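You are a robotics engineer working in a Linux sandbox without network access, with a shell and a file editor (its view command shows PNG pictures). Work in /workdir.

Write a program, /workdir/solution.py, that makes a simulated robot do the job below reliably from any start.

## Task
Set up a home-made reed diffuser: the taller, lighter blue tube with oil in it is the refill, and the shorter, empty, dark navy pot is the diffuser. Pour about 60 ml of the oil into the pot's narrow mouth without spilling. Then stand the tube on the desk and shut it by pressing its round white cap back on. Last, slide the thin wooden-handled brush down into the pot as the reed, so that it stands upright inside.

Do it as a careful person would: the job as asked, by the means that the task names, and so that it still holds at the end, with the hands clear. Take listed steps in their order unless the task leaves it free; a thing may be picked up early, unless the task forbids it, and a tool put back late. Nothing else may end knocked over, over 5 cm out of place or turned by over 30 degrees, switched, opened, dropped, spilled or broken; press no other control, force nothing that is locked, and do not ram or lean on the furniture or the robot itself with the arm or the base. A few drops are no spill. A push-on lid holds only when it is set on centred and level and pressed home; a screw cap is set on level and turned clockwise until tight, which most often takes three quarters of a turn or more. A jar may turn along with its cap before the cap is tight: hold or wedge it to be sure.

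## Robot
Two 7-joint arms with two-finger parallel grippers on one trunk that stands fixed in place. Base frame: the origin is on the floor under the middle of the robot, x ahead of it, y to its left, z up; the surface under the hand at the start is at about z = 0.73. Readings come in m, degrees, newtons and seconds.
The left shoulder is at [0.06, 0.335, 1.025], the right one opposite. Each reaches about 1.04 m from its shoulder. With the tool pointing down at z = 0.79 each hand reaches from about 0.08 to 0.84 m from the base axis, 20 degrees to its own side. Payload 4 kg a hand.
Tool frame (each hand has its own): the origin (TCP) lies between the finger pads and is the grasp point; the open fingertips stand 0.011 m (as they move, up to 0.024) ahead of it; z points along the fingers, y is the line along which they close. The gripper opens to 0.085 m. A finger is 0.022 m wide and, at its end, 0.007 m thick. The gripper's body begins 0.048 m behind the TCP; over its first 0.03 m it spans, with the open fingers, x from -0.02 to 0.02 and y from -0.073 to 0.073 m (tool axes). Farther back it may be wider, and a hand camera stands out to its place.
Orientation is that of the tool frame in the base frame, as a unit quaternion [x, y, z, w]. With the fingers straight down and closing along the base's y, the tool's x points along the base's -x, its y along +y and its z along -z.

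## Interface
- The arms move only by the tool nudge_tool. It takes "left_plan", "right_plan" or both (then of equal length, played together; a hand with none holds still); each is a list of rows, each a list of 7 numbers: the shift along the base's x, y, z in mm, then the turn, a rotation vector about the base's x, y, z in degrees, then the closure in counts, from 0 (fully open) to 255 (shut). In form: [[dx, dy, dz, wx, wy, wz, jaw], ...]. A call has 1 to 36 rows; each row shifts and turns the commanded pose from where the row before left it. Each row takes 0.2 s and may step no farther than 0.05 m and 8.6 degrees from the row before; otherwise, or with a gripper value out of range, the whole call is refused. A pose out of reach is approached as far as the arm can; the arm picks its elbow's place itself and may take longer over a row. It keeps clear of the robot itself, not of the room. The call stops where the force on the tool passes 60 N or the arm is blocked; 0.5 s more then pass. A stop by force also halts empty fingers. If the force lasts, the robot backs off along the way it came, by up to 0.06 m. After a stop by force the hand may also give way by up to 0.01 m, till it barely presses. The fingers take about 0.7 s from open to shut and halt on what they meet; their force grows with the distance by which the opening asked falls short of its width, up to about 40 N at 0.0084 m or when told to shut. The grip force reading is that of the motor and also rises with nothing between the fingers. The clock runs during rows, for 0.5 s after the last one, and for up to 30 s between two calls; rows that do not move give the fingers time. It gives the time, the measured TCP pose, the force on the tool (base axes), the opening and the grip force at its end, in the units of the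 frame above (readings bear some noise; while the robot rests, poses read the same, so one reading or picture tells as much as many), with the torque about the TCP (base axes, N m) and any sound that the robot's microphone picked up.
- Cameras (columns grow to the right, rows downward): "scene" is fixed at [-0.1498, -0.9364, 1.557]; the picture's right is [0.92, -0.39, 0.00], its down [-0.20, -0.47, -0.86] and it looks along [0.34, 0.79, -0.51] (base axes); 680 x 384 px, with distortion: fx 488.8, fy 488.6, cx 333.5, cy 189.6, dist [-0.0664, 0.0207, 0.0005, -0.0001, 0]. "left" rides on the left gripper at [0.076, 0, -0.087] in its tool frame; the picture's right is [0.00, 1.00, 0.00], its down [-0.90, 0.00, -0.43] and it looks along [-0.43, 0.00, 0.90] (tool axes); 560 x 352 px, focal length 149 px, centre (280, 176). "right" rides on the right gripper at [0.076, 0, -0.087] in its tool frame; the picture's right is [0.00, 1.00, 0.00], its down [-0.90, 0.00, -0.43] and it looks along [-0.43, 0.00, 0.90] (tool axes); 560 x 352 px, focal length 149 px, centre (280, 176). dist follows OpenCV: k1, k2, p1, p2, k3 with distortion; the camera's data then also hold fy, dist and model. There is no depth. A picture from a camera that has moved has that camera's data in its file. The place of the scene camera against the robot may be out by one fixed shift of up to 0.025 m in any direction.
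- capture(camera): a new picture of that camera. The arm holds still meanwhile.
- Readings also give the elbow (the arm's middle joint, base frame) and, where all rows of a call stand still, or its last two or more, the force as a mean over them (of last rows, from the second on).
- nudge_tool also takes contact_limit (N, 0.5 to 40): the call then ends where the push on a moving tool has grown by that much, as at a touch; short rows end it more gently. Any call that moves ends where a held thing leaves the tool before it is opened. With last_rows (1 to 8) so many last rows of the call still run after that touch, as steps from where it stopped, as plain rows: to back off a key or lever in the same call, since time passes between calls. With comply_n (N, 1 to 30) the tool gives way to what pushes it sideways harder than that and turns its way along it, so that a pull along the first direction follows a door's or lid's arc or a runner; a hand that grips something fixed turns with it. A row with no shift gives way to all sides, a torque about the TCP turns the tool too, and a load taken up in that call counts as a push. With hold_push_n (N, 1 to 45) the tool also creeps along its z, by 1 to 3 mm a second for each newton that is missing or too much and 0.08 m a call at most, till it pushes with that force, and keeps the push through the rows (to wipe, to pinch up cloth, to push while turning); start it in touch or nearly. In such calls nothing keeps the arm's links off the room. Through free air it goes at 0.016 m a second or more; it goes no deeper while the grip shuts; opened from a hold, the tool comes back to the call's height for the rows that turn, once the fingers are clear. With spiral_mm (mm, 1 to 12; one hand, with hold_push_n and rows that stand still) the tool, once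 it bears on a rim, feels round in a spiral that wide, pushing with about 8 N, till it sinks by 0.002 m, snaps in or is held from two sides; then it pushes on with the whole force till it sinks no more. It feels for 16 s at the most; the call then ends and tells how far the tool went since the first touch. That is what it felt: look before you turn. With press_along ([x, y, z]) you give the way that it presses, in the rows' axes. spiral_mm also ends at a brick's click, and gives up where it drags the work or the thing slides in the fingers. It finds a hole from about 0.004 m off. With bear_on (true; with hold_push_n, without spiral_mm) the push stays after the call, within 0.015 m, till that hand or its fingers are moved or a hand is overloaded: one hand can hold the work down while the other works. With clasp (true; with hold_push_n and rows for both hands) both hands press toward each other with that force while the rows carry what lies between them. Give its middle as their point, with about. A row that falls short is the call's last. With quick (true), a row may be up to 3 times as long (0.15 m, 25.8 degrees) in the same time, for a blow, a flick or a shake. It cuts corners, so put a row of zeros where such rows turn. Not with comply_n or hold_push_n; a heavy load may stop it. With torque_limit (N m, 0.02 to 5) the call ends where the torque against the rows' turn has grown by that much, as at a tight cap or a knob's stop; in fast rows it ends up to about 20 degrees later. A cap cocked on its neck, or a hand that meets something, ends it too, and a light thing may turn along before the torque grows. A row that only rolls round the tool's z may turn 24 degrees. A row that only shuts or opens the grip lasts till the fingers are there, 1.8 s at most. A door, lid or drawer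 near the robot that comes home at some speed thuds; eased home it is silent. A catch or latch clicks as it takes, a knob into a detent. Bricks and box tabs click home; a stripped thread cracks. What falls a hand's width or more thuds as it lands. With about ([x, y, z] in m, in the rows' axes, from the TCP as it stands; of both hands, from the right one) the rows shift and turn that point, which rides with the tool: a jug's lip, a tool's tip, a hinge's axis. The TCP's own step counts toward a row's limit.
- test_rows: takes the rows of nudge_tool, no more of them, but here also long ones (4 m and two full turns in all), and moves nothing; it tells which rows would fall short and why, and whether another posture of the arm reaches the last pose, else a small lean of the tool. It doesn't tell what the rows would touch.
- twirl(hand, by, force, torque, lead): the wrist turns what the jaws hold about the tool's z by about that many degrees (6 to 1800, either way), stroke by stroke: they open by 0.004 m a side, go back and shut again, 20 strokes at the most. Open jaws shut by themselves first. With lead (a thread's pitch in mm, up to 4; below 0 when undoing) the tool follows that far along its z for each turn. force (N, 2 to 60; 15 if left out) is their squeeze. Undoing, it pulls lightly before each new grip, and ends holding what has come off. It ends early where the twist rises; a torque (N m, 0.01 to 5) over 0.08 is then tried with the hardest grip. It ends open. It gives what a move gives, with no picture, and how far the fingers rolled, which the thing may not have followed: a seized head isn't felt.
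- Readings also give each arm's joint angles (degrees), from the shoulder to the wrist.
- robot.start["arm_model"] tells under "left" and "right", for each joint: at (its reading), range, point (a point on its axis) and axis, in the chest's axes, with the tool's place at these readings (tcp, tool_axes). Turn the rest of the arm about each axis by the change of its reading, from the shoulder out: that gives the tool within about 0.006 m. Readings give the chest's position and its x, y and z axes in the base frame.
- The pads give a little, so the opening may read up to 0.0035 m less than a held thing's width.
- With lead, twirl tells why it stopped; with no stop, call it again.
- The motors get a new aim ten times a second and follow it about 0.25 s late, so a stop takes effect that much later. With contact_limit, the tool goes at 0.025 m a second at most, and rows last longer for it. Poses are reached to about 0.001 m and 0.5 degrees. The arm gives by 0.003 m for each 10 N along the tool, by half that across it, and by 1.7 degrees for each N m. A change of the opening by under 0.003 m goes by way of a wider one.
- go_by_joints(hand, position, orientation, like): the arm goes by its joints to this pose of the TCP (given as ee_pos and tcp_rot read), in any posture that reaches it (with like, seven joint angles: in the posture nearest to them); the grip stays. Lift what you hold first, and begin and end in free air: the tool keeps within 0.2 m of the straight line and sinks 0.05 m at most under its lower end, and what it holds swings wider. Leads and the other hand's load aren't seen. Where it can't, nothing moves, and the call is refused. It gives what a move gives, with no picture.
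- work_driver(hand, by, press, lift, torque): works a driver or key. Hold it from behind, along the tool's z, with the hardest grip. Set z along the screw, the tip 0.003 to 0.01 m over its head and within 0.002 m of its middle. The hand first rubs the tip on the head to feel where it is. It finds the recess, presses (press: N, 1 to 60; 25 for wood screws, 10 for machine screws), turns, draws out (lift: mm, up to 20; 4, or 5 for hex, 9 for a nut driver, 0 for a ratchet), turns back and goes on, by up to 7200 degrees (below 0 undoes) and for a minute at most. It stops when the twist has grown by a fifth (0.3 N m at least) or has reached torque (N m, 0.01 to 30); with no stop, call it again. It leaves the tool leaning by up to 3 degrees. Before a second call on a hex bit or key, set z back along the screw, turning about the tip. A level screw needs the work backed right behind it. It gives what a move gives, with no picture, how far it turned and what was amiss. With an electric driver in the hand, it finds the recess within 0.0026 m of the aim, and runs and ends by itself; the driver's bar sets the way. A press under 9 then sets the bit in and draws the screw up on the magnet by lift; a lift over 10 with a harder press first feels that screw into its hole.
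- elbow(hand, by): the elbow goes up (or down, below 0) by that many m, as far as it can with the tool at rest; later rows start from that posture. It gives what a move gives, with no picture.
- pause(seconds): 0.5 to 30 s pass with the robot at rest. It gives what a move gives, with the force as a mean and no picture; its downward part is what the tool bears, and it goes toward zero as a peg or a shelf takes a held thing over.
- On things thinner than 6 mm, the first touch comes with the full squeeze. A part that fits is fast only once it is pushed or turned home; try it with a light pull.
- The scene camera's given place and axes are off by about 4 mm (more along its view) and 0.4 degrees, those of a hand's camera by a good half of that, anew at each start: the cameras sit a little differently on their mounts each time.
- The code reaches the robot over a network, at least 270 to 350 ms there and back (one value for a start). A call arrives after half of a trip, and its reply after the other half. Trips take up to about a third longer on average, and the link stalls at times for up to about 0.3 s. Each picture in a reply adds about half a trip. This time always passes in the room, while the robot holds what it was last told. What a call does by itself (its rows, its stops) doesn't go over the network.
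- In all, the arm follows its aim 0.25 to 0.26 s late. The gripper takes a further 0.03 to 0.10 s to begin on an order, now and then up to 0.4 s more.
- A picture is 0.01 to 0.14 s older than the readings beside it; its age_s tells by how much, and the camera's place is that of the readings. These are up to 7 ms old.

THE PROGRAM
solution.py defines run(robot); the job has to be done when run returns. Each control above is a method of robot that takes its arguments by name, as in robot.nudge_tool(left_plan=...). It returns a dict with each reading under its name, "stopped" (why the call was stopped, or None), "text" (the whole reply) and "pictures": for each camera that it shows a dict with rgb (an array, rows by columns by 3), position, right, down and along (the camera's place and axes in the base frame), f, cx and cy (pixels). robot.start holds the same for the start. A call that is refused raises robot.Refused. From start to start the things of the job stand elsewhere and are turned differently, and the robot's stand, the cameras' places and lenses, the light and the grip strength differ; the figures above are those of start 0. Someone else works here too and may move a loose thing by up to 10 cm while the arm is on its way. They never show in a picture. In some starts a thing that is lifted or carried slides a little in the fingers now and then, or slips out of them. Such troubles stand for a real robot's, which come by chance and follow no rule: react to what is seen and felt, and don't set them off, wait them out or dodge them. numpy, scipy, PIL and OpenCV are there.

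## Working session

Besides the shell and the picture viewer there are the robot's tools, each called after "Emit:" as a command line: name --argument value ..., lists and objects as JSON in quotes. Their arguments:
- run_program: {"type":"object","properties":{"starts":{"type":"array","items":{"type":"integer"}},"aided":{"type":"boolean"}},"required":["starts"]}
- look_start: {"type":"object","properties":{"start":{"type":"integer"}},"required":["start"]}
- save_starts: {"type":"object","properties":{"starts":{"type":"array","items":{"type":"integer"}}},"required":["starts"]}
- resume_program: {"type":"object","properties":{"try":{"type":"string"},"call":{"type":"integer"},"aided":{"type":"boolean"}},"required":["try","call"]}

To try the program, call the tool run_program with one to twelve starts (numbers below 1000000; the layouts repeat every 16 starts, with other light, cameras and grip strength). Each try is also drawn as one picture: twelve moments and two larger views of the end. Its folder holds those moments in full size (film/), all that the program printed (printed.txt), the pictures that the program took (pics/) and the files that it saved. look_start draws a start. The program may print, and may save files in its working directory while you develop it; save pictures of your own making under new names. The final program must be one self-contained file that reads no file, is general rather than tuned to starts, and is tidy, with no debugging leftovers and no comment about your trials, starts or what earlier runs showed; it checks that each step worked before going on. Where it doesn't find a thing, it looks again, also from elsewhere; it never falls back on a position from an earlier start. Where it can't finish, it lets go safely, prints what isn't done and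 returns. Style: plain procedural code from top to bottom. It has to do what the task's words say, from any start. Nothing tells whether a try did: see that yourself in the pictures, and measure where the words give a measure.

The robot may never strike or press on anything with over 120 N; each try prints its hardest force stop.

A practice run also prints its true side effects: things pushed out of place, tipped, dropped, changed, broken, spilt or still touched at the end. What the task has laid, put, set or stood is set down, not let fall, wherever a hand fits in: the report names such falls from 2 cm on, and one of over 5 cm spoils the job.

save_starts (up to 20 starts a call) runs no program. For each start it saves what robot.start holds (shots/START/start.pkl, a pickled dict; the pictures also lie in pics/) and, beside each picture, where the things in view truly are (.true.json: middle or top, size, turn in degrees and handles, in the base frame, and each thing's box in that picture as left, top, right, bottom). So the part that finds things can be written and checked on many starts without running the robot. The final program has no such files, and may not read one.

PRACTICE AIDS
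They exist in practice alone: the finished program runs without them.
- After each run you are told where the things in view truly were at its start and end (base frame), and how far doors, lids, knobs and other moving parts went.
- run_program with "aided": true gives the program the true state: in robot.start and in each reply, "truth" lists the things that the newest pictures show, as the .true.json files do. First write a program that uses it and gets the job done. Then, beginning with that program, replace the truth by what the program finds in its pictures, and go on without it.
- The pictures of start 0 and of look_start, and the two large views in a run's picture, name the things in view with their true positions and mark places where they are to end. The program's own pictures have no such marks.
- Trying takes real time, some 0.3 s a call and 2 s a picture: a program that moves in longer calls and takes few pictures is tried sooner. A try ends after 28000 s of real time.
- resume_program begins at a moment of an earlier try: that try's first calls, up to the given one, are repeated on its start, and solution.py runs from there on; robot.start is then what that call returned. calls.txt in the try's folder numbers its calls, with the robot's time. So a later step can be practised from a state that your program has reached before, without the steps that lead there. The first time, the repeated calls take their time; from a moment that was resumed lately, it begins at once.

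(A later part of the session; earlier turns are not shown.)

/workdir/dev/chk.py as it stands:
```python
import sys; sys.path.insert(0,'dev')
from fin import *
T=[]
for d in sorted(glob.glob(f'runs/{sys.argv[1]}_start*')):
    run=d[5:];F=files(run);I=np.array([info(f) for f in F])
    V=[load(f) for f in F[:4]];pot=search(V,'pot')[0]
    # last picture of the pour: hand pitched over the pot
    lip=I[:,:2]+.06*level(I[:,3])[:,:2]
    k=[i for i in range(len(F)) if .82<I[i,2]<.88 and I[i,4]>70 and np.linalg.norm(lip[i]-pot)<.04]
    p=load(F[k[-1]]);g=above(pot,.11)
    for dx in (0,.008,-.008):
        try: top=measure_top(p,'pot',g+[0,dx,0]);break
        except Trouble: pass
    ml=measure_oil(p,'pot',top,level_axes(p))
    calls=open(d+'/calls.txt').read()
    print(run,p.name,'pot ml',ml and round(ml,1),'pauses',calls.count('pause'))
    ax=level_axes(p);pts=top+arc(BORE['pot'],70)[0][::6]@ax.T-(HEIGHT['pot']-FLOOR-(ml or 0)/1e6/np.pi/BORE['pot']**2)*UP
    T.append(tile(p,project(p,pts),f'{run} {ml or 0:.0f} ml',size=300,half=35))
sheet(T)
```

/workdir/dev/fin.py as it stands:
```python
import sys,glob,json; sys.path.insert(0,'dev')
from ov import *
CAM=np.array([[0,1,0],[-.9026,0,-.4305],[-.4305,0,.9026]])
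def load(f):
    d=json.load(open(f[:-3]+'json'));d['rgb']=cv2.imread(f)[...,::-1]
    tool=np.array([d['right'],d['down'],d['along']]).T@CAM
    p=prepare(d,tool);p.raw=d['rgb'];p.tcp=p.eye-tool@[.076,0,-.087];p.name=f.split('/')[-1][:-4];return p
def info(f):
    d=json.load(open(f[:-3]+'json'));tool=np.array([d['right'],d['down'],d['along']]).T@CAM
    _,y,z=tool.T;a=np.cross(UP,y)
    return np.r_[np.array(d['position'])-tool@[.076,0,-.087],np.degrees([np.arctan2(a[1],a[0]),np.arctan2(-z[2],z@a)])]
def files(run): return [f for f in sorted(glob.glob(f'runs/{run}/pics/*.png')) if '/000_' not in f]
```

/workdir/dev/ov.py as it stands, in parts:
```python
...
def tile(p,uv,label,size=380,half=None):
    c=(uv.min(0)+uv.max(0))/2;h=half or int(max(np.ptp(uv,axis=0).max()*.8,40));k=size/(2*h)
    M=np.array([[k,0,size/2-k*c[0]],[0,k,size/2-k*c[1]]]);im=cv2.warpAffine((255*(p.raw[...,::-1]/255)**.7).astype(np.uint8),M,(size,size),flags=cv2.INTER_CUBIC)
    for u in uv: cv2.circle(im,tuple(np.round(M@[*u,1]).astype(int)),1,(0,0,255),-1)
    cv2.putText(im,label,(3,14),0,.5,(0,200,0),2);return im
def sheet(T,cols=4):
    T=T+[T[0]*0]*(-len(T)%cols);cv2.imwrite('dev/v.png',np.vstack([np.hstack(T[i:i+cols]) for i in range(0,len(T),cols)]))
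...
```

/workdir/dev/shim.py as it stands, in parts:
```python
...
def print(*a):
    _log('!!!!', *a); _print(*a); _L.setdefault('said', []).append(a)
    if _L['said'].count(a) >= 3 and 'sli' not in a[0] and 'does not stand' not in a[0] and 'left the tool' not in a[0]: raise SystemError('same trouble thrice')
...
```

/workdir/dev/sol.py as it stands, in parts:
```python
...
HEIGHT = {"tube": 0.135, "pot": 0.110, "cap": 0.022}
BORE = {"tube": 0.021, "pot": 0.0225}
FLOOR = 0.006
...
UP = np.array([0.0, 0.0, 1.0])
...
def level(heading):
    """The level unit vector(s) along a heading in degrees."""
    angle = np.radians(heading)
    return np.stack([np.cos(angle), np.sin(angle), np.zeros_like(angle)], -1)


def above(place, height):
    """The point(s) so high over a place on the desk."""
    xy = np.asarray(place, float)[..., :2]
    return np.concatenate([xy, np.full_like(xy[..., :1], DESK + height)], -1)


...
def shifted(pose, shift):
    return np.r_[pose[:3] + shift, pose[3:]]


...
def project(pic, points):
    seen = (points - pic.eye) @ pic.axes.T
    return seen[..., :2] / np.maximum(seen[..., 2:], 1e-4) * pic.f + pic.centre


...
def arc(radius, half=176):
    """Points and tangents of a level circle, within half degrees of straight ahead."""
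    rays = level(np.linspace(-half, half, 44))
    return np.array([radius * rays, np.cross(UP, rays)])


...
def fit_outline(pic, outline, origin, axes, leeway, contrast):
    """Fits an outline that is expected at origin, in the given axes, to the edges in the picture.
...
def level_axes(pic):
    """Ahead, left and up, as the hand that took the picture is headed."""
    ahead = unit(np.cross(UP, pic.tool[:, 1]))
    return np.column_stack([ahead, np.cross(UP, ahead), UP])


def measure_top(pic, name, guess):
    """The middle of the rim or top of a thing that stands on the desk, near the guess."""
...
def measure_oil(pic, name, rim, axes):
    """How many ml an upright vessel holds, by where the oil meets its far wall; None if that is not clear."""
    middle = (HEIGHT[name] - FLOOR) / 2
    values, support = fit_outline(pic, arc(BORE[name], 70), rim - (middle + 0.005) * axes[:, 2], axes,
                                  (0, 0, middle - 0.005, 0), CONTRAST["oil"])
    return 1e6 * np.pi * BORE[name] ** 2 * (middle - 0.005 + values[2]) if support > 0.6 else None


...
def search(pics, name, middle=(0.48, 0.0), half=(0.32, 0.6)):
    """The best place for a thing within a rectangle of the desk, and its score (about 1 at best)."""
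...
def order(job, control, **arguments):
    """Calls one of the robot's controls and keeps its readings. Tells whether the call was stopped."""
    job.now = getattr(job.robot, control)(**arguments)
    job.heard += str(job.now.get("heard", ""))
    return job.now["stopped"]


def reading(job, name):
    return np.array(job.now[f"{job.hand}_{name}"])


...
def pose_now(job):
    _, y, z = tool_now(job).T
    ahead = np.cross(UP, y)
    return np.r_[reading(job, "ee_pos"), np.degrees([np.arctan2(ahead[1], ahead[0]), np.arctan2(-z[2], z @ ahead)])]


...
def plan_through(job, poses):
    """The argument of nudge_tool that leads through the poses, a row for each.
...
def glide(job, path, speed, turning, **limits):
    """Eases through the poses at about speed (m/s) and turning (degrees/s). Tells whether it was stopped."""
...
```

View /workdir/dev/v.png

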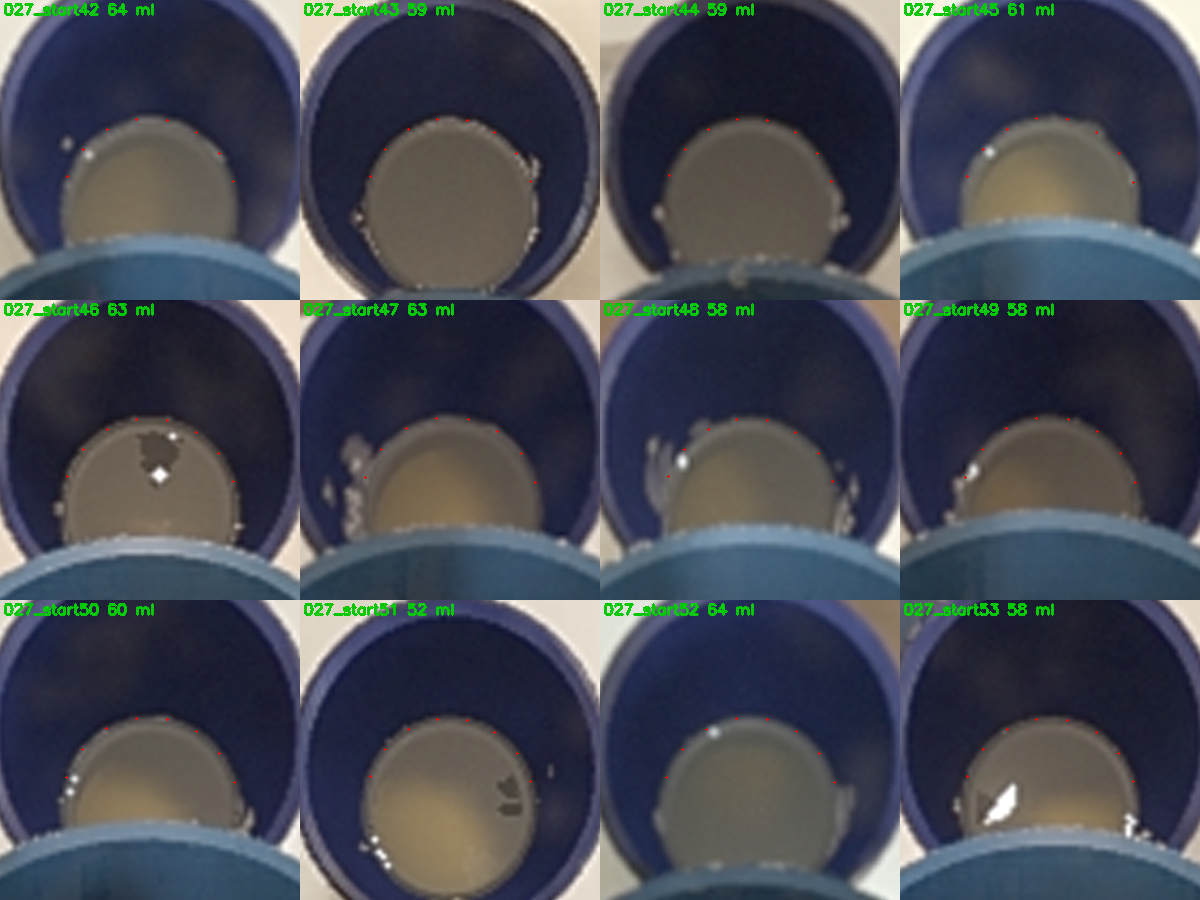

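```bash
cd /workdir && cat > dev/chk2.py <<'EOF'
import sys; sys.path.insert(0,'dev')
from fin import *
from multiprocessing import Pool
def disc(p,name,place,half):
    ax=level_axes(p)
    top=measure_top(p,name,above(place,HEIGHT[name]));depth={'tube':.063,'pot':.066}[name]
    v,s=fit_outline(p,arc(BORE[name],half),top-depth*UP,ax,(.003,.003,.012,0),.04)
    return 1e6*np.pi*BORE[name]**2*(HEIGHT[name]-FLOOR-depth+v[2]),s,measure_oil(p,name,top,ax) or 0,project(p,top-depth*UP+(v[:3]+arc(BORE[name],half)[0][::3])@ax.T)
def one(d):
    run=d[5:];F=files(run);I=np.array([info(f) for f in F]);eye=I[:,:2]+.076*level(I[:,3])[:,:2]
    S=[i for i in range(len(F)) if I[i,2]>1.09]
    V=[load(F[i]) for i in S[:4]];pot=search(V,'pot')[0]
    lip=I[:,:2]+.06*level(I[:,3])[:,:2]
    k=[i for i in range(len(F)) if .82<I[i,2]<.88 and I[i,4]>70 and np.linalg.norm(lip[i]-pot)<.04][-1]
    V=[load(F[i]) for i in [i for i in S if i>k][:4]];tube=search(V,'tube')[0];o=run;T=[]
    for name,place,half in (('tube',tube,176),('pot',pot,130)):
        c=[i for i in range(k,len(F)) if abs(I[i,2]-.925)<.005 and np.linalg.norm(eye[i]-place)<.012]
        p=load(F[c[-1]])
        try: ml,s,far,uv=disc(p,name,place,half);o+=f' | {name} disc {ml:.0f} ({s:.2f}) far wall {far:.0f}';T.append(tile(p,uv,f'{run} {name} {ml:.0f}',size=250,half=32))
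        except Trouble: o+=f' | {name} -'
    return o,T
if __name__=='__main__':
    with Pool(3) as P: O=P.map(one,sorted(glob.glob(f'runs/{sys.argv[1]}_start*')))
    print(*[o[0] for o in O],sep='\n');sheet(sum([o[1] for o in O],[]),6)
EOF
python dev/chk2.py 027
```

```text
027_start42 | tube disc 86 (0.86) far wall 85 | pot disc 53 (0.97) far wall 57
027_start43 | tube disc 83 (0.97) far wall 79 | pot disc 57 (0.92) far wall 65
027_start44 | tube disc 92 (0.97) far wall 88 | pot disc 52 (0.96) far wall 52
027_start45 | tube disc 78 (0.97) far wall 79 | pot disc 48 (0.96) far wall 54
027_start46 | tube disc 75 (0.89) far wall 74 | pot disc 55 (0.94) far wall 48
027_start47 | tube disc 80 (0.94) far wall 72 | pot -
027_start48 | tube disc 83 (0.93) far wall 82 | pot disc 53 (0.93) far wall 57
027_start49 | tube disc 90 (0.92) far wall 83 | pot disc 51 (0.91) far wall 59
027_start50 | tube disc 75 (0.93) far wall 69 | pot disc 46 (0.91) far wall 42
027_start51 | tube disc 80 (0.92) far wall 69 | pot disc 47 (0.99) far wall 50
027_start52 | tube disc 83 (0.96) far wall 81 | pot disc 60 (0.96) far wall 64
027_start53 | tube disc 77 (0.92) far wall 82 | pot disc 54 (0.95) far wall 48
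```

```bash
cd /workdir; cmp solution.py dev/final_v1.py
```

```text
(no output)
```

Emit:
run_program --starts '[54,55,56,57,58,59,60,61,62,63,64,65]'

```text
start 54: the program ran to its end; ended at 368 s after 138 calls; force stops 0; side effects: none; picture: runs/028_start54/film.png
truly, at the start (base frame, m): ball tube middle [0.376, -0.015, 0.797], turned 63.0 degrees; brush pot middle [0.279, 0.028, 0.785], turned 151.0 degrees; dusting brush middle [0.4, -0.222, 0.734], turned -180.0 degrees; brush pot top [0.279, 0.028, 0.736], turned 151.0 degrees; sponge middle [0.545, 0.13, 0.746]; plastic tub middle [0.817, 0.012, 0.956], turned 180.0 degrees; table tennis ball middle [0.598, -0.07, 0.754], turned -112.0 degrees; table tennis ball middle [0.57, -0.115, 0.754], turned -15.0 degrees; mug middle [0.57, 0.3, 0.777], turned -140.0 degrees; usb stick middle [0.586, -0.325, 0.734], turned -110.0 degrees; table tennis ball middle [0.585, -0.18, 0.754], turned 179.0 degrees; table tennis ball middle [0.65, -0.065, 0.754], turned 151.0 degrees; ball tube cap middle [0.35, -0.15, 0.741], turned 180.0 degrees; cracked ball middle [0.646, -0.197, 0.751], turned -83.0 degrees; table tennis ball middle [0.64, -0.125, 0.754], turned 82.0 degrees; ball tray middle [0.61, -0.13, 0.746], turned 180.0 degrees
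truly, at the end (base frame, m): ball tube middle [0.386, 0.021, 0.797], turned 66.0 degrees; brush pot middle [0.279, 0.028, 0.785], turned 151.0 degrees; dusting brush middle [0.261, 0.037, 0.833], turned 69.0 degrees; brush pot top [0.279, 0.028, 0.736], turned 151.0 degrees; mug middle [0.57, 0.3, 0.777], turned -140.0 degrees; table tennis ball middle [0.585, -0.18, 0.754], turned 179.0 degrees; usb stick middle [0.586, -0.325, 0.734], turned -110.0 degrees; cracked ball middle [0.646, -0.197, 0.751], turned -83.0 degrees; ball tube cap middle [0.386, 0.021, 0.868], turned 179.0 degrees; table tennis ball middle [0.57, -0.115, 0.754], turned -15.0 degrees; sponge middle [0.545, 0.13, 0.746]; table tennis ball middle [0.64, -0.125, 0.754], turned 82.0 degrees; ball tray middle [0.61, -0.13, 0.746], turned 180.0 degrees; table tennis ball middle [0.598, -0.07, 0.754], turned -112.0 degrees; plastic tub middle [0.817, 0.012, 0.956], turned 180.0 degrees; table tennis ball middle [0.65, -0.065, 0.754], turned 151.0 degrees
truly, parts that move: top pedestal drawer slides from 0 (shut) to 455 (open) mm: 0 at the start, 0 to 0 on the way, 0 at the end

start 55: the program ran to its end; ended at 489 s after 202 calls; force stops 0; side effects: none; picture: runs/028_start55/film.png
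truly, at the start (base frame, m): ball tube middle [0.447, -0.066, 0.797], turned -112.0 degrees; brush pot middle [0.481, 0.093, 0.785], turned -67.0 degrees; dusting brush middle [0.45, -0.222, 0.734], turned -180.0 degrees; brush pot top [0.481, 0.093, 0.736], turned -67.0 degrees; sponge middle [0.595, 0.13, 0.746]; mug middle [0.62, 0.3, 0.777], turned -140.0 degrees; ball tube cap middle [0.4, -0.15, 0.741], turned 180.0 degrees; table tennis ball middle [0.648, -0.07, 0.754], turned -112.0 degrees
truly, at the end (base frame, m): ball tube middle [0.449, -0.03, 0.797], turned -113.0 degrees; brush pot middle [0.481, 0.093, 0.785], turned -67.0 degrees; dusting brush middle [0.463, 0.098, 0.833], turned 75.0 degrees; brush pot top [0.481, 0.093, 0.736], turned -67.0 degrees; mug middle [0.62, 0.3, 0.777], turned -140.0 degrees; ball tube cap middle [0.449, -0.03, 0.868], turned 180.0 degrees; usb stick middle [0.636, -0.325, 0.734], turned -110.0 degrees; table tennis ball middle [0.635, -0.18, 0.754], turned 179.0 degrees; cracked ball middle [0.696, -0.197, 0.751], turned -83.0 degrees; sponge middle [0.595, 0.13, 0.746]; table tennis ball middle [0.62, -0.115, 0.754], turned -15.0 degrees; table tennis ball middle [0.69, -0.125, 0.754], turned 82.0 degrees; ball tray middle [0.66, -0.13, 0.746], turned 180.0 degrees; table tennis ball middle [0.648, -0.07, 0.754], turned -112.0 degrees; table tennis ball middle [0.7, -0.065, 0.754], turned 151.0 degrees
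While bringing the brush to the pot: the fingers missed the brush.
While standing the brush in the pot: the brush does not stand in the pot.

start 56: the program ran to its end; ended at 346 s after 136 calls; force stops 0; side effects: none; picture: runs/028_start56/film.png
truly, at the start (base frame, m): ball tube middle [0.457, -0.074, 0.797], turned 124.0 degrees; brush pot middle [0.409, 0.01, 0.785], turned 139.0 degrees; dusting brush middle [0.4, -0.222, 0.734], turned -180.0 degrees; brush pot top [0.409, 0.01, 0.736], turned 139.0 degrees; table tennis ball middle [0.585, -0.18, 0.754], turned 179.0 degrees; usb stick middle [0.586, -0.325, 0.734], turned -110.0 degrees; table tennis ball middle [0.57, -0.115, 0.754], turned -15.0 degrees; ball tube cap middle [0.35, -0.15, 0.741], turned 180.0 degrees; cracked ball middle [0.646, -0.197, 0.751], turned -83.0 degrees; table tennis ball middle [0.64, -0.125, 0.754], turned 82.0 degrees; ball tray middle [0.61, -0.13, 0.746], turned 180.0 degrees; table tennis ball middle [0.598, -0.07, 0.754], turned -112.0 degrees; table tennis ball middle [0.65, -0.065, 0.754], turned 151.0 degrees
truly, at the end (base frame, m): ball tube middle [0.489, -0.063, 0.797], turned 126.0 degrees; brush pot middle [0.409, 0.01, 0.785], turned 139.0 degrees; dusting brush middle [0.394, -0.002, 0.833], turned 117.0 degrees; brush pot top [0.409, 0.01, 0.736], turned 139.0 degrees; ball tube cap middle [0.489, -0.063, 0.869], turned -180.0 degrees; mug middle [0.57, 0.3, 0.777], turned -140.0 degrees; table tennis ball middle [0.585, -0.18, 0.754], turned 179.0 degrees; usb stick middle [0.586, -0.325, 0.734], turned -110.0 degrees; cracked ball middle [0.646, -0.197, 0.751], turned -83.0 degrees; table tennis ball middle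 [0.57, -0.115, 0.754], turned -15.0 degrees; sponge middle [0.545, 0.13, 0.746]; table tennis ball middle [0.64, -0.125, 0.754], turned 82.0 degrees; ball tray middle [0.61, -0.13, 0.746], turned 180.0 degrees; table tennis ball middle [0.598, -0.07, 0.754], turned -112.0 degrees; table tennis ball middle [0.65, -0.065, 0.754], turned 151.0 degrees

start 57: the program ran to its end; ended at 331 s after 136 calls; force stops 0; side effects: none; picture: runs/028_start57/film.png
truly, at the start (base frame, m): ball tube middle [0.456, -0.059, 0.797], turned -24.0 degrees; brush pot middle [0.567, -0.033, 0.785], turned -17.0 degrees; dusting brush middle [0.45, -0.272, 0.734], turned -180.0 degrees; brush pot top [0.567, -0.033, 0.736], turned -17.0 degrees; ball tube cap middle [0.4, -0.2, 0.741], turned 180.0 degrees; table tennis ball middle [0.635, -0.23, 0.754], turned 179.0 degrees; table tennis ball middle [0.62, -0.165, 0.754], turned -15.0 degrees; sponge middle [0.595, 0.08, 0.746]; usb stick middle [0.636, -0.375, 0.734], turned -110.0 degrees; cracked ball middle [0.696, -0.247, 0.751], turned -83.0 degrees; table tennis ball middle [0.648, -0.12, 0.754], turned -112.0 degrees; ball tray middle [0.66, -0.18, 0.746], turned 180.0 degrees; table tennis ball middle [0.69, -0.175, 0.754], turned 82.0 degrees; mug middle [0.62, 0.25, 0.777], turned -140.0 degrees; table tennis ball middle [0.7, -0.115, 0.754], turned 151.0 degrees
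truly, at the end (base frame, m): ball tube middle [0.44, -0.028, 0.797], turned -23.0 degrees; brush pot middle [0.567, -0.033, 0.785], turned -17.0 degrees; dusting brush middle [0.566, -0.053, 0.833], turned 180.0 degrees; brush pot top [0.567, -0.033, 0.736], turned -17.0 degrees; mug middle [0.62, 0.25, 0.777], turned -140.0 degrees; table tennis ball middle [0.635, -0.23, 0.754], turned 179.0 degrees; ball tube cap middle [0.44, -0.028, 0.868], turned -179.0 degrees; table tennis ball middle [0.62, -0.165, 0.754], turned -15.0 degrees; cracked ball middle [0.696, -0.247, 0.751], turned -83.0 degrees; usb stick middle [0.636, -0.375, 0.734], turned -110.0 degrees; table tennis ball middle [0.69, -0.175, 0.754], turned 82.0 degrees; ball tray middle [0.66, -0.18, 0.746], turned 180.0 degrees; table tennis ball middle [0.648, -0.12, 0.754], turned -112.0 degrees; sponge middle [0.595, 0.08, 0.746]; table tennis ball middle [0.7, -0.115, 0.754], turned 151.0 degrees; plastic tub middle [0.867, -0.038, 0.956], turned 180.0 degrees

start 58: the program ran to its end; ended at 366 s after 140 calls; force stops 0; side effects: none; picture: runs/028_start58/film.png
truly, at the start (base frame, m): ball tube middle [0.398, -0.071, 0.797], turned 34.0 degrees; brush pot middle [0.34, 0.163, 0.785], turned 102.0 degrees; dusting brush middle [0.4, -0.222, 0.734], turned -180.0 degrees; brush pot top [0.34, 0.163, 0.736], turned 102.0 degrees; ball tube cap middle [0.35, -0.15, 0.741], turned 180.0 degrees; table tennis ball middle [0.585, -0.18, 0.754], turned 179.0 degrees; table tennis ball middle [0.57, -0.115, 0.754], turned -15.0 degrees; usb stick middle [0.586, -0.325, 0.734], turned -110.0 degrees; sponge middle [0.545, 0.13, 0.746]
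truly, at the end (base frame, m): ball tube middle [0.395, -0.029, 0.797], turned 34.0 degrees; brush pot middle [0.34, 0.163, 0.785], turned 102.0 degrees; dusting brush middle [0.321, 0.163, 0.832], turned 91.0 degrees; brush pot top [0.34, 0.163, 0.736], turned 102.0 degrees; mug middle [0.57, 0.3, 0.777], turned -140.0 degrees; table tennis ball middle [0.585, -0.18, 0.754], turned 179.0 degrees; usb stick middle [0.586, -0.325, 0.734], turned -110.0 degrees; cracked ball middle [0.646, -0.197, 0.751], turned -83.0 degrees; ball tube cap middle [0.395, -0.029, 0.868], turned -180.0 degrees; sponge middle [0.545, 0.13, 0.746]; table tennis ball middle [0.57, -0.115, 0.754], turned -15.0 degrees; table tennis ball middle [0.64, -0.125, 0.754], turned 82.0 degrees; ball tray middle [0.61, -0.13, 0.746], turned 180.0 degrees; table tennis ball middle [0.598, -0.07, 0.754], turned -112.0 degrees; table tennis ball middle [0.65, -0.065, 0.754], turned 151.0 degrees

start 59: the program ran to its end; ended at 352 s after 140 calls; force stops 0; side effects: none; picture: runs/028_start59/film.png
truly, at the start (base frame, m): ball tube middle [0.505, -0.055, 0.797], turned -123.0 degrees; brush pot middle [0.396, -0.064, 0.785], turned 132.0 degrees; dusting brush middle [0.45, -0.272, 0.734], turned -180.0 degrees; brush pot top [0.396, -0.064, 0.736], turned 132.0 degrees; ball tube cap middle [0.4, -0.2, 0.741], turned 180.0 degrees
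truly, at the end (base frame, m): ball tube middle [0.519, -0.044, 0.797], turned -127.0 degrees; brush pot middle [0.396, -0.064, 0.785], turned 132.0 degrees; dusting brush middle [0.402, -0.083, 0.833], turned -162.0 degrees; brush pot top [0.396, -0.064, 0.736], turned 132.0 degrees; ball tube cap middle [0.519, -0.044, 0.869], turned -180.0 degrees; mug middle [0.62, 0.25, 0.777], turned -140.0 degrees; table tennis ball middle [0.635, -0.23, 0.754], turned 179.0 degrees; table tennis ball middle [0.62, -0.165, 0.754], turned -15.0 degrees; cracked ball middle [0.696, -0.247, 0.751], turned -83.0 degrees; usb stick middle [0.636, -0.375, 0.734], turned -110.0 degrees; table tennis ball middle [0.69, -0.175, 0.754], turned 82.0 degrees; ball tray middle [0.66, -0.18, 0.746], turned 180.0 degrees; table tennis ball middle [0.648, -0.12, 0.754], turned -112.0 degrees; sponge middle [0.595, 0.08, 0.746]; table tennis ball middle [0.7, -0.115, 0.754], turned 151.0 degrees; plastic tub middle [0.867, -0.038, 0.956], turned 180.0 degrees

start 60: the program ran to its end; ended at 356 s after 140 calls; force stops 0; side effects: none; picture: runs/028_start60/film.png
truly, at the start (base frame, m): ball tube middle [0.495, -0.145, 0.797], turned -85.0 degrees; brush pot middle [0.364, -0.116, 0.785], turned -39.0 degrees; dusting brush middle [0.4, -0.272, 0.734], turned -180.0 degrees; brush pot top [0.364, -0.116, 0.736], turned -39.0 degrees; usb stick middle [0.586, -0.375, 0.734], turned -110.0 degrees; gamepad plug middle [0.673, -0.611, 0.742], turned 13.0 degrees; sponge middle [0.545, 0.08, 0.746]; plastic tub middle [0.817, -0.038, 0.956], turned -180.0 degrees; table tennis ball middle [0.598, -0.12, 0.754], turned -112.0 degrees; table tennis ball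 middle [0.57, -0.165, 0.754], turned -15.0 degrees
truly, at the end (base frame, m): ball tube middle [0.496, -0.147, 0.797], turned -86.0 degrees; brush pot middle [0.364, -0.116, 0.785], turned -39.0 degrees; dusting brush middle [0.349, -0.103, 0.833], turned 45.0 degrees; brush pot top [0.364, -0.116, 0.736], turned -39.0 degrees; ball tube cap middle [0.496, -0.147, 0.868], turned -180.0 degrees; mug middle [0.57, 0.25, 0.777], turned -140.0 degrees; table tennis ball middle [0.585, -0.23, 0.754], turned 179.0 degrees; cracked ball middle [0.646, -0.247, 0.751], turned -83.0 degrees; table tennis ball middle [0.57, -0.165, 0.754], turned -15.0 degrees; usb stick middle [0.586, -0.375, 0.734], turned -110.0 degrees; table tennis ball middle [0.64, -0.175, 0.754], turned 82.0 degrees; ball tray middle [0.61, -0.18, 0.746], turned -180.0 degrees; table tennis ball middle [0.598, -0.12, 0.754], turned -112.0 degrees; table tennis ball middle [0.65, -0.115, 0.754], turned 151.0 degrees; plastic tub middle [0.817, -0.038, 0.956], turned -180.0 degrees; sponge middle [0.545, 0.08, 0.746]
truly, parts that move: top pedestal drawer slides from 0 (shut) to 455 (open) mm: 0 at the start, 0 to 0 on the way, 0 at the end

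start 61: the program ran to its end; ended at 374 s after 144 calls; force stops 0; side effects: none; picture: runs/028_start61/film.png
truly, at the start (base frame, m): ball tube middle [0.394, 0.042, 0.797], turned -61.0 degrees; brush pot middle [0.41, 0.336, 0.785], turned -92.0 degrees; dusting brush middle [0.4, -0.172, 0.734], turned -180.0 degrees; brush pot top [0.41, 0.336, 0.736], turned -92.0 degrees; mug middle [0.57, 0.35, 0.777], turned -140.0 degrees; sponge middle [0.545, 0.18, 0.746]; ball tube cap middle [0.35, -0.1, 0.741], turned 180.0 degrees
truly, at the end (base frame, m): ball tube middle [0.407, 0.068, 0.797], turned -61.0 degrees; brush pot middle [0.41, 0.336, 0.785], turned -92.0 degrees; dusting brush middle [0.4, 0.319, 0.834], turned 151.0 degrees; brush pot top [0.41, 0.336, 0.736], turned -92.0 degrees; mug middle [0.57, 0.35, 0.777], turned -140.0 degrees; ball tube cap middle [0.407, 0.068, 0.868], turned 180.0 degrees; usb stick middle [0.586, -0.275, 0.734], turned -110.0 degrees; sponge middle [0.545, 0.18, 0.746]; table tennis ball middle [0.585, -0.13, 0.754], turned 179.0 degrees; cracked ball middle [0.646, -0.147, 0.751], turned -83.0 degrees; plastic tub middle [0.817, 0.062, 0.956], turned 180.0 degrees; table tennis ball middle [0.57, -0.065, 0.754], turned -15.0 degrees; table tennis ball middle [0.64, -0.075, 0.754], turned 82.0 degrees; ball tray middle [0.61, -0.08, 0.746], turned 180.0 degrees; gamepad plug middle [0.673, -0.511, 0.742], turned 13.0 degrees; wooden riser middle [0.817, 0.062, 0.809], turned 180.0 degrees

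start 62: the program ran to its end; ended at 378 s after 146 calls; force stops 0; side effects: none; picture: runs/028_start62/film.png
truly, at the start (base frame, m): ball tube middle [0.489, -0.12, 0.797], turned -121.0 degrees; brush pot middle [0.347, 0.058, 0.785], turned -38.0 degrees; dusting brush middle [0.4, -0.222, 0.734], turned -180.0 degrees; brush pot top [0.347, 0.058, 0.736], turned -38.0 degrees; sponge middle [0.545, 0.13, 0.746]; table tennis ball middle [0.598, -0.07, 0.754], turned -112.0 degrees; plastic tub middle [0.817, 0.012, 0.956], turned 180.0 degrees; table tennis ball middle [0.57, -0.115, 0.754], turned -15.0 degrees; table tennis ball middle [0.65, -0.065, 0.754], turned 151.0 degrees; mug middle [0.57, 0.3, 0.777], turned -140.0 degrees; ball tube cap middle [0.35, -0.15, 0.741], turned 180.0 degrees; table tennis ball middle [0.64, -0.125, 0.754], turned 82.0 degrees; ball tray middle [0.61, -0.13, 0.746], turned 180.0 degrees; table tennis ball middle [0.585, -0.18, 0.754], turned 179.0 degrees; wooden riser middle [0.817, 0.012, 0.809], turned 180.0 degrees
truly, at the end (base frame, m): ball tube middle [0.491, -0.087, 0.797], turned -122.0 degrees; brush pot middle [0.347, 0.058, 0.785], turned -38.0 degrees; dusting brush middle [0.331, 0.046, 0.833], turned 120.0 degrees; brush pot top [0.347, 0.058, 0.736], turned -38.0 degrees; ball tube cap middle [0.491, -0.087, 0.868], turned 180.0 degrees; mug middle [0.57, 0.3, 0.777], turned -140.0 degrees; table tennis ball middle [0.585, -0.18, 0.754], turned 179.0 degrees; usb stick middle [0.586, -0.325, 0.734], turned -110.0 degrees; cracked ball middle [0.646, -0.197, 0.751], turned -83.0 degrees; sponge middle [0.545, 0.13, 0.746]; table tennis ball middle [0.57, -0.115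, 0.754], turned -15.0 degrees; table tennis ball middle [0.64, -0.125, 0.754], turned 82.0 degrees; ball tray middle [0.61, -0.13, 0.746], turned 180.0 degrees; table tennis ball middle [0.598, -0.07, 0.754], turned -112.0 degrees; plastic tub middle [0.817, 0.012, 0.956], turned 180.0 degrees; table tennis ball middle [0.65, -0.065, 0.754], turned 151.0 degrees

start 63: the program ran to its end; ended at 557 s after 225 calls; force stops 0; side effects: none; picture: runs/028_start63/film.png
truly, at the start (base frame, m): ball tube middle [0.489, -0.079, 0.797], turned -66.0 degrees; brush pot middle [0.45, 0.331, 0.785], turned -115.0 degrees; dusting brush middle [0.4, -0.222, 0.734], turned -180.0 degrees; brush pot top [0.45, 0.331, 0.736], turned -115.0 degrees; ball tube cap middle [0.35, -0.15, 0.741], turned 180.0 degrees; table tennis ball middle [0.57, -0.115, 0.754], turned -15.0 degrees; table tennis ball middle [0.585, -0.18, 0.754], turned 179.0 degrees; table tennis ball middle [0.598, -0.07, 0.754], turned -112.0 degrees; ball tray middle [0.61, -0.13, 0.746], turned 180.0 degrees; table tennis ball middle [0.64, -0.125, 0.754], turned 82.0 degrees; cracked ball middle [0.646, -0.197, 0.751], turned -83.0 degrees; mug middle [0.57, 0.3, 0.777], turned -140.0 degrees; sponge middle [0.545, 0.13, 0.746]; usb stick middle [0.586, -0.325, 0.734], turned -110.0 degrees; table tennis ball middle [0.65, -0.065, 0.754], turned 151.0 degrees
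truly, at the end (base frame, m): ball tube middle [0.491, -0.042, 0.797], turned -67.0 degrees; brush pot middle [0.45, 0.331, 0.785], turned -115.0 degrees; dusting brush middle [0.444, 0.313, 0.833], turned 162.0 degrees; brush pot top [0.45, 0.331, 0.736], turned -115.0 degrees; mug middle [0.57, 0.3, 0.777], turned -140.0 degrees; ball tube cap middle [0.491, -0.043, 0.869], turned -179.0 degrees; table tennis ball middle [0.585, -0.18, 0.754], turned 179.0 degrees; usb stick middle [0.586, -0.325, 0.734], turned -110.0 degrees; cracked ball middle [0.646, -0.197, 0.751], turned -83.0 degrees; sponge middle [0.545, 0.13, 0.746]; table tennis ball middle [0.57, -0.115, 0.754], turned -15.0 degrees; table tennis ball middle [0.64, -0.125, 0.754], turned 82.0 degrees; ball tray middle [0.61, -0.13, 0.746], turned 180.0 degrees; table tennis ball middle [0.598, -0.07, 0.754], turned -112.0 degrees; plastic tub middle [0.817, 0.012, 0.956], turned 180.0 degrees; table tennis ball middle [0.65, -0.065, 0.754], turned 151.0 degrees
truly, parts that move: top pedestal drawer slides from 0 (shut) to 455 (open) mm: 0 at the start, 0 to 0 on the way, 0 at the end
While bringing the brush to the pot: the brush droops in the fingers.
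While getting clear: the brush did not get down to the desk.
While standing the brush in the pot: the brush does not stand in the pot.
While bringing the brush to the pot: the fingers missed the brush.
While standing the brush in the pot: the brush does not stand in the pot.

start 64: the program ran to its end; ended at 516 s after 186 calls; force stops 0; side effects: ball tube tipped; spilled 89 ml or g; something was spilt; picture: runs/028_start64/film.png
truly, at the start (base frame, m): ball tube middle [0.44, -0.068, 0.797], turned 120.0 degrees; brush pot middle [0.303, 0.355, 0.785], turned -98.0 degrees; dusting brush middle [0.4, -0.222, 0.734], turned -180.0 degrees; brush pot top [0.303, 0.355, 0.736], turned -98.0 degrees; ball tube cap middle [0.35, -0.15, 0.741], turned 180.0 degrees; table tennis ball middle [0.585, -0.18, 0.754], turned 179.0 degrees; table tennis ball middle [0.57, -0.115, 0.754], turned -15.0 degrees; table tennis ball middle [0.598, -0.07, 0.754], turned -112.0 degrees; ball tray middle [0.61, -0.13, 0.746], turned 180.0 degrees; cracked ball middle [0.646, -0.197, 0.751], turned -83.0 degrees; table tennis ball middle [0.64, -0.125, 0.754], turned 82.0 degrees; usb stick middle [0.586, -0.325, 0.734], turned -110.0 degrees; table tennis ball middle [0.65, -0.065, 0.754], turned 151.0 degrees; mug middle [0.57, 0.3, 0.777], turned -140.0 degrees; sponge middle [0.545, 0.13, 0.746]
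truly, at the end (base frame, m): ball tube middle [0.37, 0.265, 0.754], turned 154.0 degrees; brush pot middle [0.303, 0.355, 0.785], turned -98.0 degrees; dusting brush middle [0.4, -0.222, 0.734], turned -180.0 degrees; brush pot top [0.303, 0.355, 0.736], turned -98.0 degrees; table tennis ball middle [0.57, -0.115, 0.754], turned -15.0 degrees; table tennis ball middle [0.585, -0.18, 0.754], turned 179.0 degrees; sponge middle [0.545, 0.13, 0.746]; mug middle [0.57, 0.3, 0.777], turned -140.0 degrees; table tennis ball middle [0.598, -0.07, 0.754], turned -112.0 degrees; plastic tub middle [0.817, 0.012, 0.956], turned 180.0 degrees; table tennis ball middle [0.64, -0.125, 0.754], turned 82.0 degrees; cracked ball middle [0.646, -0.197, 0.751], turned -83.0 degrees; ball tray middle [0.61, -0.13, 0.746], turned 180.0 degrees; table tennis ball middle [0.65, -0.065, 0.754], turned 151.0 degrees; ball tube cap middle [0.35, -0.15, 0.741], turned 180.0 degrees; usb stick middle [0.586, -0.325, 0.734], turned -110.0 degrees
While pouring the oil and standing the tube on the desk: the arm fell short of its aim.
While getting clear: the arm fell short of its aim.
While getting clear: the arm fell short of its aim.
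While pouring the oil and standing the tube on the desk: the tube could not be found.
While pouring the oil and standing the tube on the desk: the tube could not be found.
While pouring the oil and standing the tube on the desk: the tube could not be found.
While pouring the oil and standing the tube on the desk: the tube could not be found.
While pouring the oil and standing the tube on the desk: the tube could not be found.
While pouring the oil and standing the tube on the desk: the tube could not be found.
While pouring the oil and standing the tube on the desk: the tube could not be found.
Not done: pouring the oil and standing the tube on the desk; capping the tube; standing the brush in the pot

start 65: the program ran to its end; ended at 465 s after 182 calls; force stops 0; side effects: none; picture: runs/028_start65/film.png
truly, at the start (base frame, m): ball tube middle [0.483, -0.156, 0.797], turned -108.0 degrees; brush pot middle [0.312, 0.259, 0.785], turned 65.0 degrees; dusting brush middle [0.4, -0.272, 0.734], turned -180.0 degrees; brush pot top [0.312, 0.259, 0.736], turned 65.0 degrees; table tennis ball middle [0.585, -0.23, 0.754], turned 179.0 degrees; ball tube cap middle [0.35, -0.2, 0.741], turned 180.0 degrees; table tennis ball middle [0.57, -0.165, 0.754], turned -15.0 degrees; usb stick middle [0.586, -0.375, 0.734], turned -110.0 degrees; cracked ball middle [0.646, -0.247, 0.751], turned -83.0 degrees; ball tray middle [0.61, -0.18, 0.746], turned 180.0 degrees; table tennis ball middle [0.64, -0.175, 0.754], turned 82.0 degrees; table tennis ball middle [0.598, -0.12, 0.754], turned -112.0 degrees; table tennis ball middle [0.65, -0.115, 0.754], turned 151.0 degrees
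truly, at the end (base frame, m): ball tube middle [0.496, -0.121, 0.797], turned -108.0 degrees; brush pot middle [0.312, 0.259, 0.785], turned 65.0 degrees; dusting brush middle [0.325, 0.244, 0.834], turned -134.0 degrees; brush pot top [0.312, 0.259, 0.736], turned 65.0 degrees; ball tube cap middle [0.496, -0.121, 0.868], turned -180.0 degrees; mug middle [0.57, 0.25, 0.777], turned -140.0 degrees; table tennis ball middle [0.585, -0.23, 0.754], turned 179.0 degrees; cracked ball middle [0.646, -0.247, 0.751], turned -83.0 degrees; table tennis ball middle [0.57, -0.165, 0.754], turned -15.0 degrees; usb stick middle [0.586, -0.375, 0.734], turned -110.0 degrees; table tennis ball middle [0.64, -0.175, 0.754], turned 82.0 degrees; ball tray middle [0.61, -0.18, 0.746], turned 180.0 degrees; table tennis ball middle [0.598, -0.12, 0.754], turned -112.0 degrees; table tennis ball middle [0.65, -0.115, 0.754], turned 151.0 degrees; plastic tub middle [0.817, -0.038, 0.956], turned 180.0 degrees; sponge middle [0.545, 0.08, 0.746]
```

```bash
cd /workdir; python - <<'EOF'
import sys; sys.path.insert(0,'dev')
from fin import *
for f in files('028_start64')[4:30]: print(f[-13:-4],info(f)*[1000,1000,1000,1,1])
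EOF
sed -n '9,14p;44,72p' runs/028_start64/calls.txt | tr '\n' ';'
```

```text
/019_left [392.  -61.5 923.1  -0.1  29.9]
/022_left [388.2 -66.7 831.2  -0.1  30. ]
/024_left [437.4 -66.5 801.2  -0.1  30. ]
/027_left [437.7 -66.  800.9  -0.1  30. ]
/029_left [438.4 -67.7 848.7  -0.1  30. ]
/032_left [411.5  -3.2 847.6  17.8  30. ]
/035_left [385.8  60.6 849.2  36.2  29.8]
/038_left [358.9 122.5 846.5  53.9  29.8]
/041_left [332.7 189.9 847.8  71.8  29.9]
/044_left [307.4 252.9 847.9  89.9  30.2]
/047_left [307.1 250.3 854.   89.8  56.7]
/049_left [302.2 290.6 851.   90.   64.5]
/052_left [301.6 284.  853.1  90.   89. ]
/055_left [302.1 282.5 858.5  89.9  97.2]
/058_left [302.4 281.2 860.9  89.8 101.3]
/060_left [303.9 284.  862.2  90.4 102.2]
/065_left [301.6 274.2 845.9  89.8  77.3]
/069_left [302.8 252.1 847.1  89.8  30.4]
/072_left [333.9 192.9 846.4  71.9  31.5]
/075_left [333.6 192.7 847.1  71.9  31.6]
/084_left [ 359.4  170.5 1099.9    0.1   90.1]
086_right [ 360.  -171.3 1100.    -0.2   90.1]
/088_left [ 539.2  299.9 1099.3    0.    90.1]
091_right [ 539.7 -300.5 1099.4   -0.1   90. ]
/093_left [ 328.9  420.6 1099.3   29.9   90.1]
095_right [ 329.8 -420.7 1099.9  -29.9   89.9]
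9 37.1 s go_by_joints;10 43.6 s go_by_joints;11 44.0 s test_rows;12 49.2 s nudge_tool;13 49.5 s capture;14 55.0 s nudge_tool;44 134.5 s pause;45 138.2 s nudge_tool;46 141.1 s pause;47 141.5 s capture;48 145.0 s nudge_tool;49 149.0 s nudge_tool;50 149.7 s capture;51 156.0 s nudge_tool;52 156.3 s capture;53 158.4 s nudge_tool;54 159.8 s nudge_tool;55 160.1 s capture;56 161.9 s nudge_tool;57 163.0 s nudge_tool;58 164.8 s nudge_tool;59 166.1 s nudge_tool;60 167.2 s nudge_tool;61 177.3 s go_by_joints;62 177.7 s capture;63 182.2 s go_by_joints;64 182.7 s capture;65 185.5 s go_by_joints;66 185.8 s capture;67 188.5 s go_by_joints;68 188.9 s capture;69 195.2 s go_by_joints;70 195.5 s capture;71 198.2 s go_by_joints;72 198.6 s capture;
```

View /workdir/runs/028_start64/film.png

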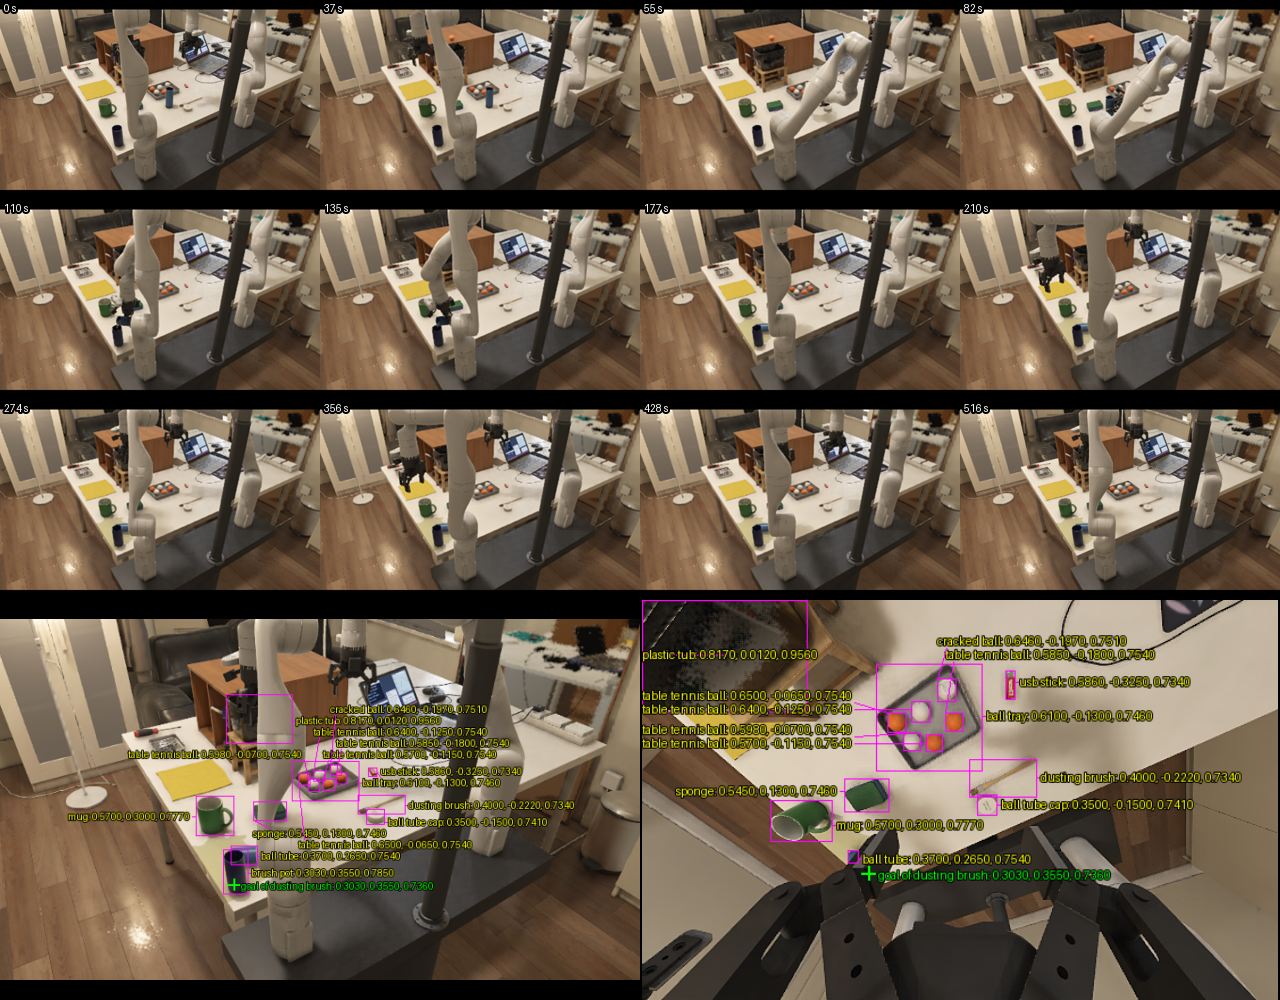

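```bash
cd /workdir && cp dev/sol.py solution.py && cat >> solution.py <<'EOF'
def run(robot):
    np.set_printoptions(precision=3, suppress=True)
    job = SimpleNamespace(robot=robot, now=robot.start, hand="left", heard="", jaw={"left": 255, "right": 0})
    def show(): print(pose_now(job), reading(job, "joint angles"), reading(job, "elbow"), job.now["stopped"], '|', job.now["text"].split("time_s")[0][:500])
    show(); print(job.now["right_elbow"], job.now["right_ee_pos"], job.now["right_joint angles"])
    goal = np.array([.367, .131, .847, 54, 30.5])
    print(robot.test_rows(**plan_through(job, goal[None]))["text"][:500])
    glide(job, [goal], 0.03, 12, contact_limit=1.0); show()
    print(robot.test_rows(**plan_through(job, shifted(pose_now(job), -.047 * UP)[None]))["text"][:500])
    for by in (0.03, -0.06):
        try: order(job, "elbow", hand="left", by=by); show()
        except robot.Refused as e: print("refused", e)
        print(robot.test_rows(**plan_through(job, goal[None]))["text"][:300])
EOF
```

```text
(no output)
```

Emit:
resume_program --try "028_start64" --call 51

```text
start 64: the program ran to its end; ended at 161 s after 7 calls; force stops 0; side effects: ball tube is still touched; picture: runs/029_start64/film.png
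truly, at the start (base frame, m): ball tube middle [0.44, -0.068, 0.797], turned 120.0 degrees; brush pot middle [0.303, 0.355, 0.785], turned -98.0 degrees; dusting brush middle [0.4, -0.222, 0.734], turned -180.0 degrees; brush pot top [0.303, 0.355, 0.736], turned -98.0 degrees; ball tube cap middle [0.35, -0.15, 0.741], turned 180.0 degrees; table tennis ball middle [0.585, -0.18, 0.754], turned 179.0 degrees; table tennis ball middle [0.57, -0.115, 0.754], turned -15.0 degrees; table tennis ball middle [0.598, -0.07, 0.754], turned -112.0 degrees; ball tray middle [0.61, -0.13, 0.746], turned 180.0 degrees; cracked ball middle [0.646, -0.197, 0.751], turned -83.0 degrees; table tennis ball middle [0.64, -0.125, 0.754], turned 82.0 degrees; usb stick middle [0.586, -0.325, 0.734], turned -110.0 degrees; table tennis ball middle [0.65, -0.065, 0.754], turned 151.0 degrees; mug middle [0.57, 0.3, 0.777], turned -140.0 degrees; sponge middle [0.545, 0.13, 0.746]
truly, at the end (base frame, m): ball tube middle [0.334, 0.192, 0.833], turned -161.0 degrees; brush pot middle [0.303, 0.355, 0.785], turned -98.0 degrees; dusting brush middle [0.4, -0.222, 0.734], turned -180.0 degrees; brush pot top [0.303, 0.355, 0.736], turned -98.0 degrees; sponge middle [0.545, 0.13, 0.746]; mug middle [0.57, 0.3, 0.777], turned -140.0 degrees; ball tube cap middle [0.35, -0.15, 0.741], turned 180.0 degrees; table tennis ball middle [0.598, -0.07, 0.754], turned -112.0 degrees; table tennis ball middle [0.57, -0.115, 0.754], turned -15.0 degrees; table tennis ball middle [0.65, -0.065, 0.754], turned 151.0 degrees; ball tray middle [0.61, -0.13, 0.746], turned 180.0 degrees
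[ 0.334  0.192  0.847 71.987 31.513] [-75.7 -83.9 -97.3 107.6 -26.9  68.1 -86.3] [-0.056 -0.075  1.063] None | 
[0.1442, -0.3982, 1.4319] [0.3997, -0.5796, 1.0997] [-36.3, 14.9, 0.2, 79.1, 0.0, 86.1, 36.3]
left hand would fall short: row 1 (row 1: the arm would meet the robot's body; short by 0.069 m and 18.0 degrees; another posture of the arm reaches the last pose)
[ 0.334  0.192  0.848 71.96  31.607] [-75.4 -83.8 -97.  107.8 -27.   68.  -86.6] [-0.057 -0.075  1.066] None | 
every row is in reach
[ 0.334  0.192  0.848 72.006 31.548] [-75.5 -83.9 -97.  107.8 -27.   68.  -86.6] [-0.057 -0.075  1.066] None | 
left hand would fall short: row 1 (row 1: the arm would meet the robot's body; short by 0.069 m and 18.0 degrees; another posture of the arm reaches the last pose)
[ 0.334  0.192  0.848 72.006 31.548] [-75.5 -83.9 -97.  107.8 -27.   68.  -86.6] [-0.057 -0.075  1.066] None | 
left hand would fall short: row 1 (row 1: the arm would meet the robot's body; short by 0.069 m and 18.0 degrees; another posture of the arm reaches the last pose)
```

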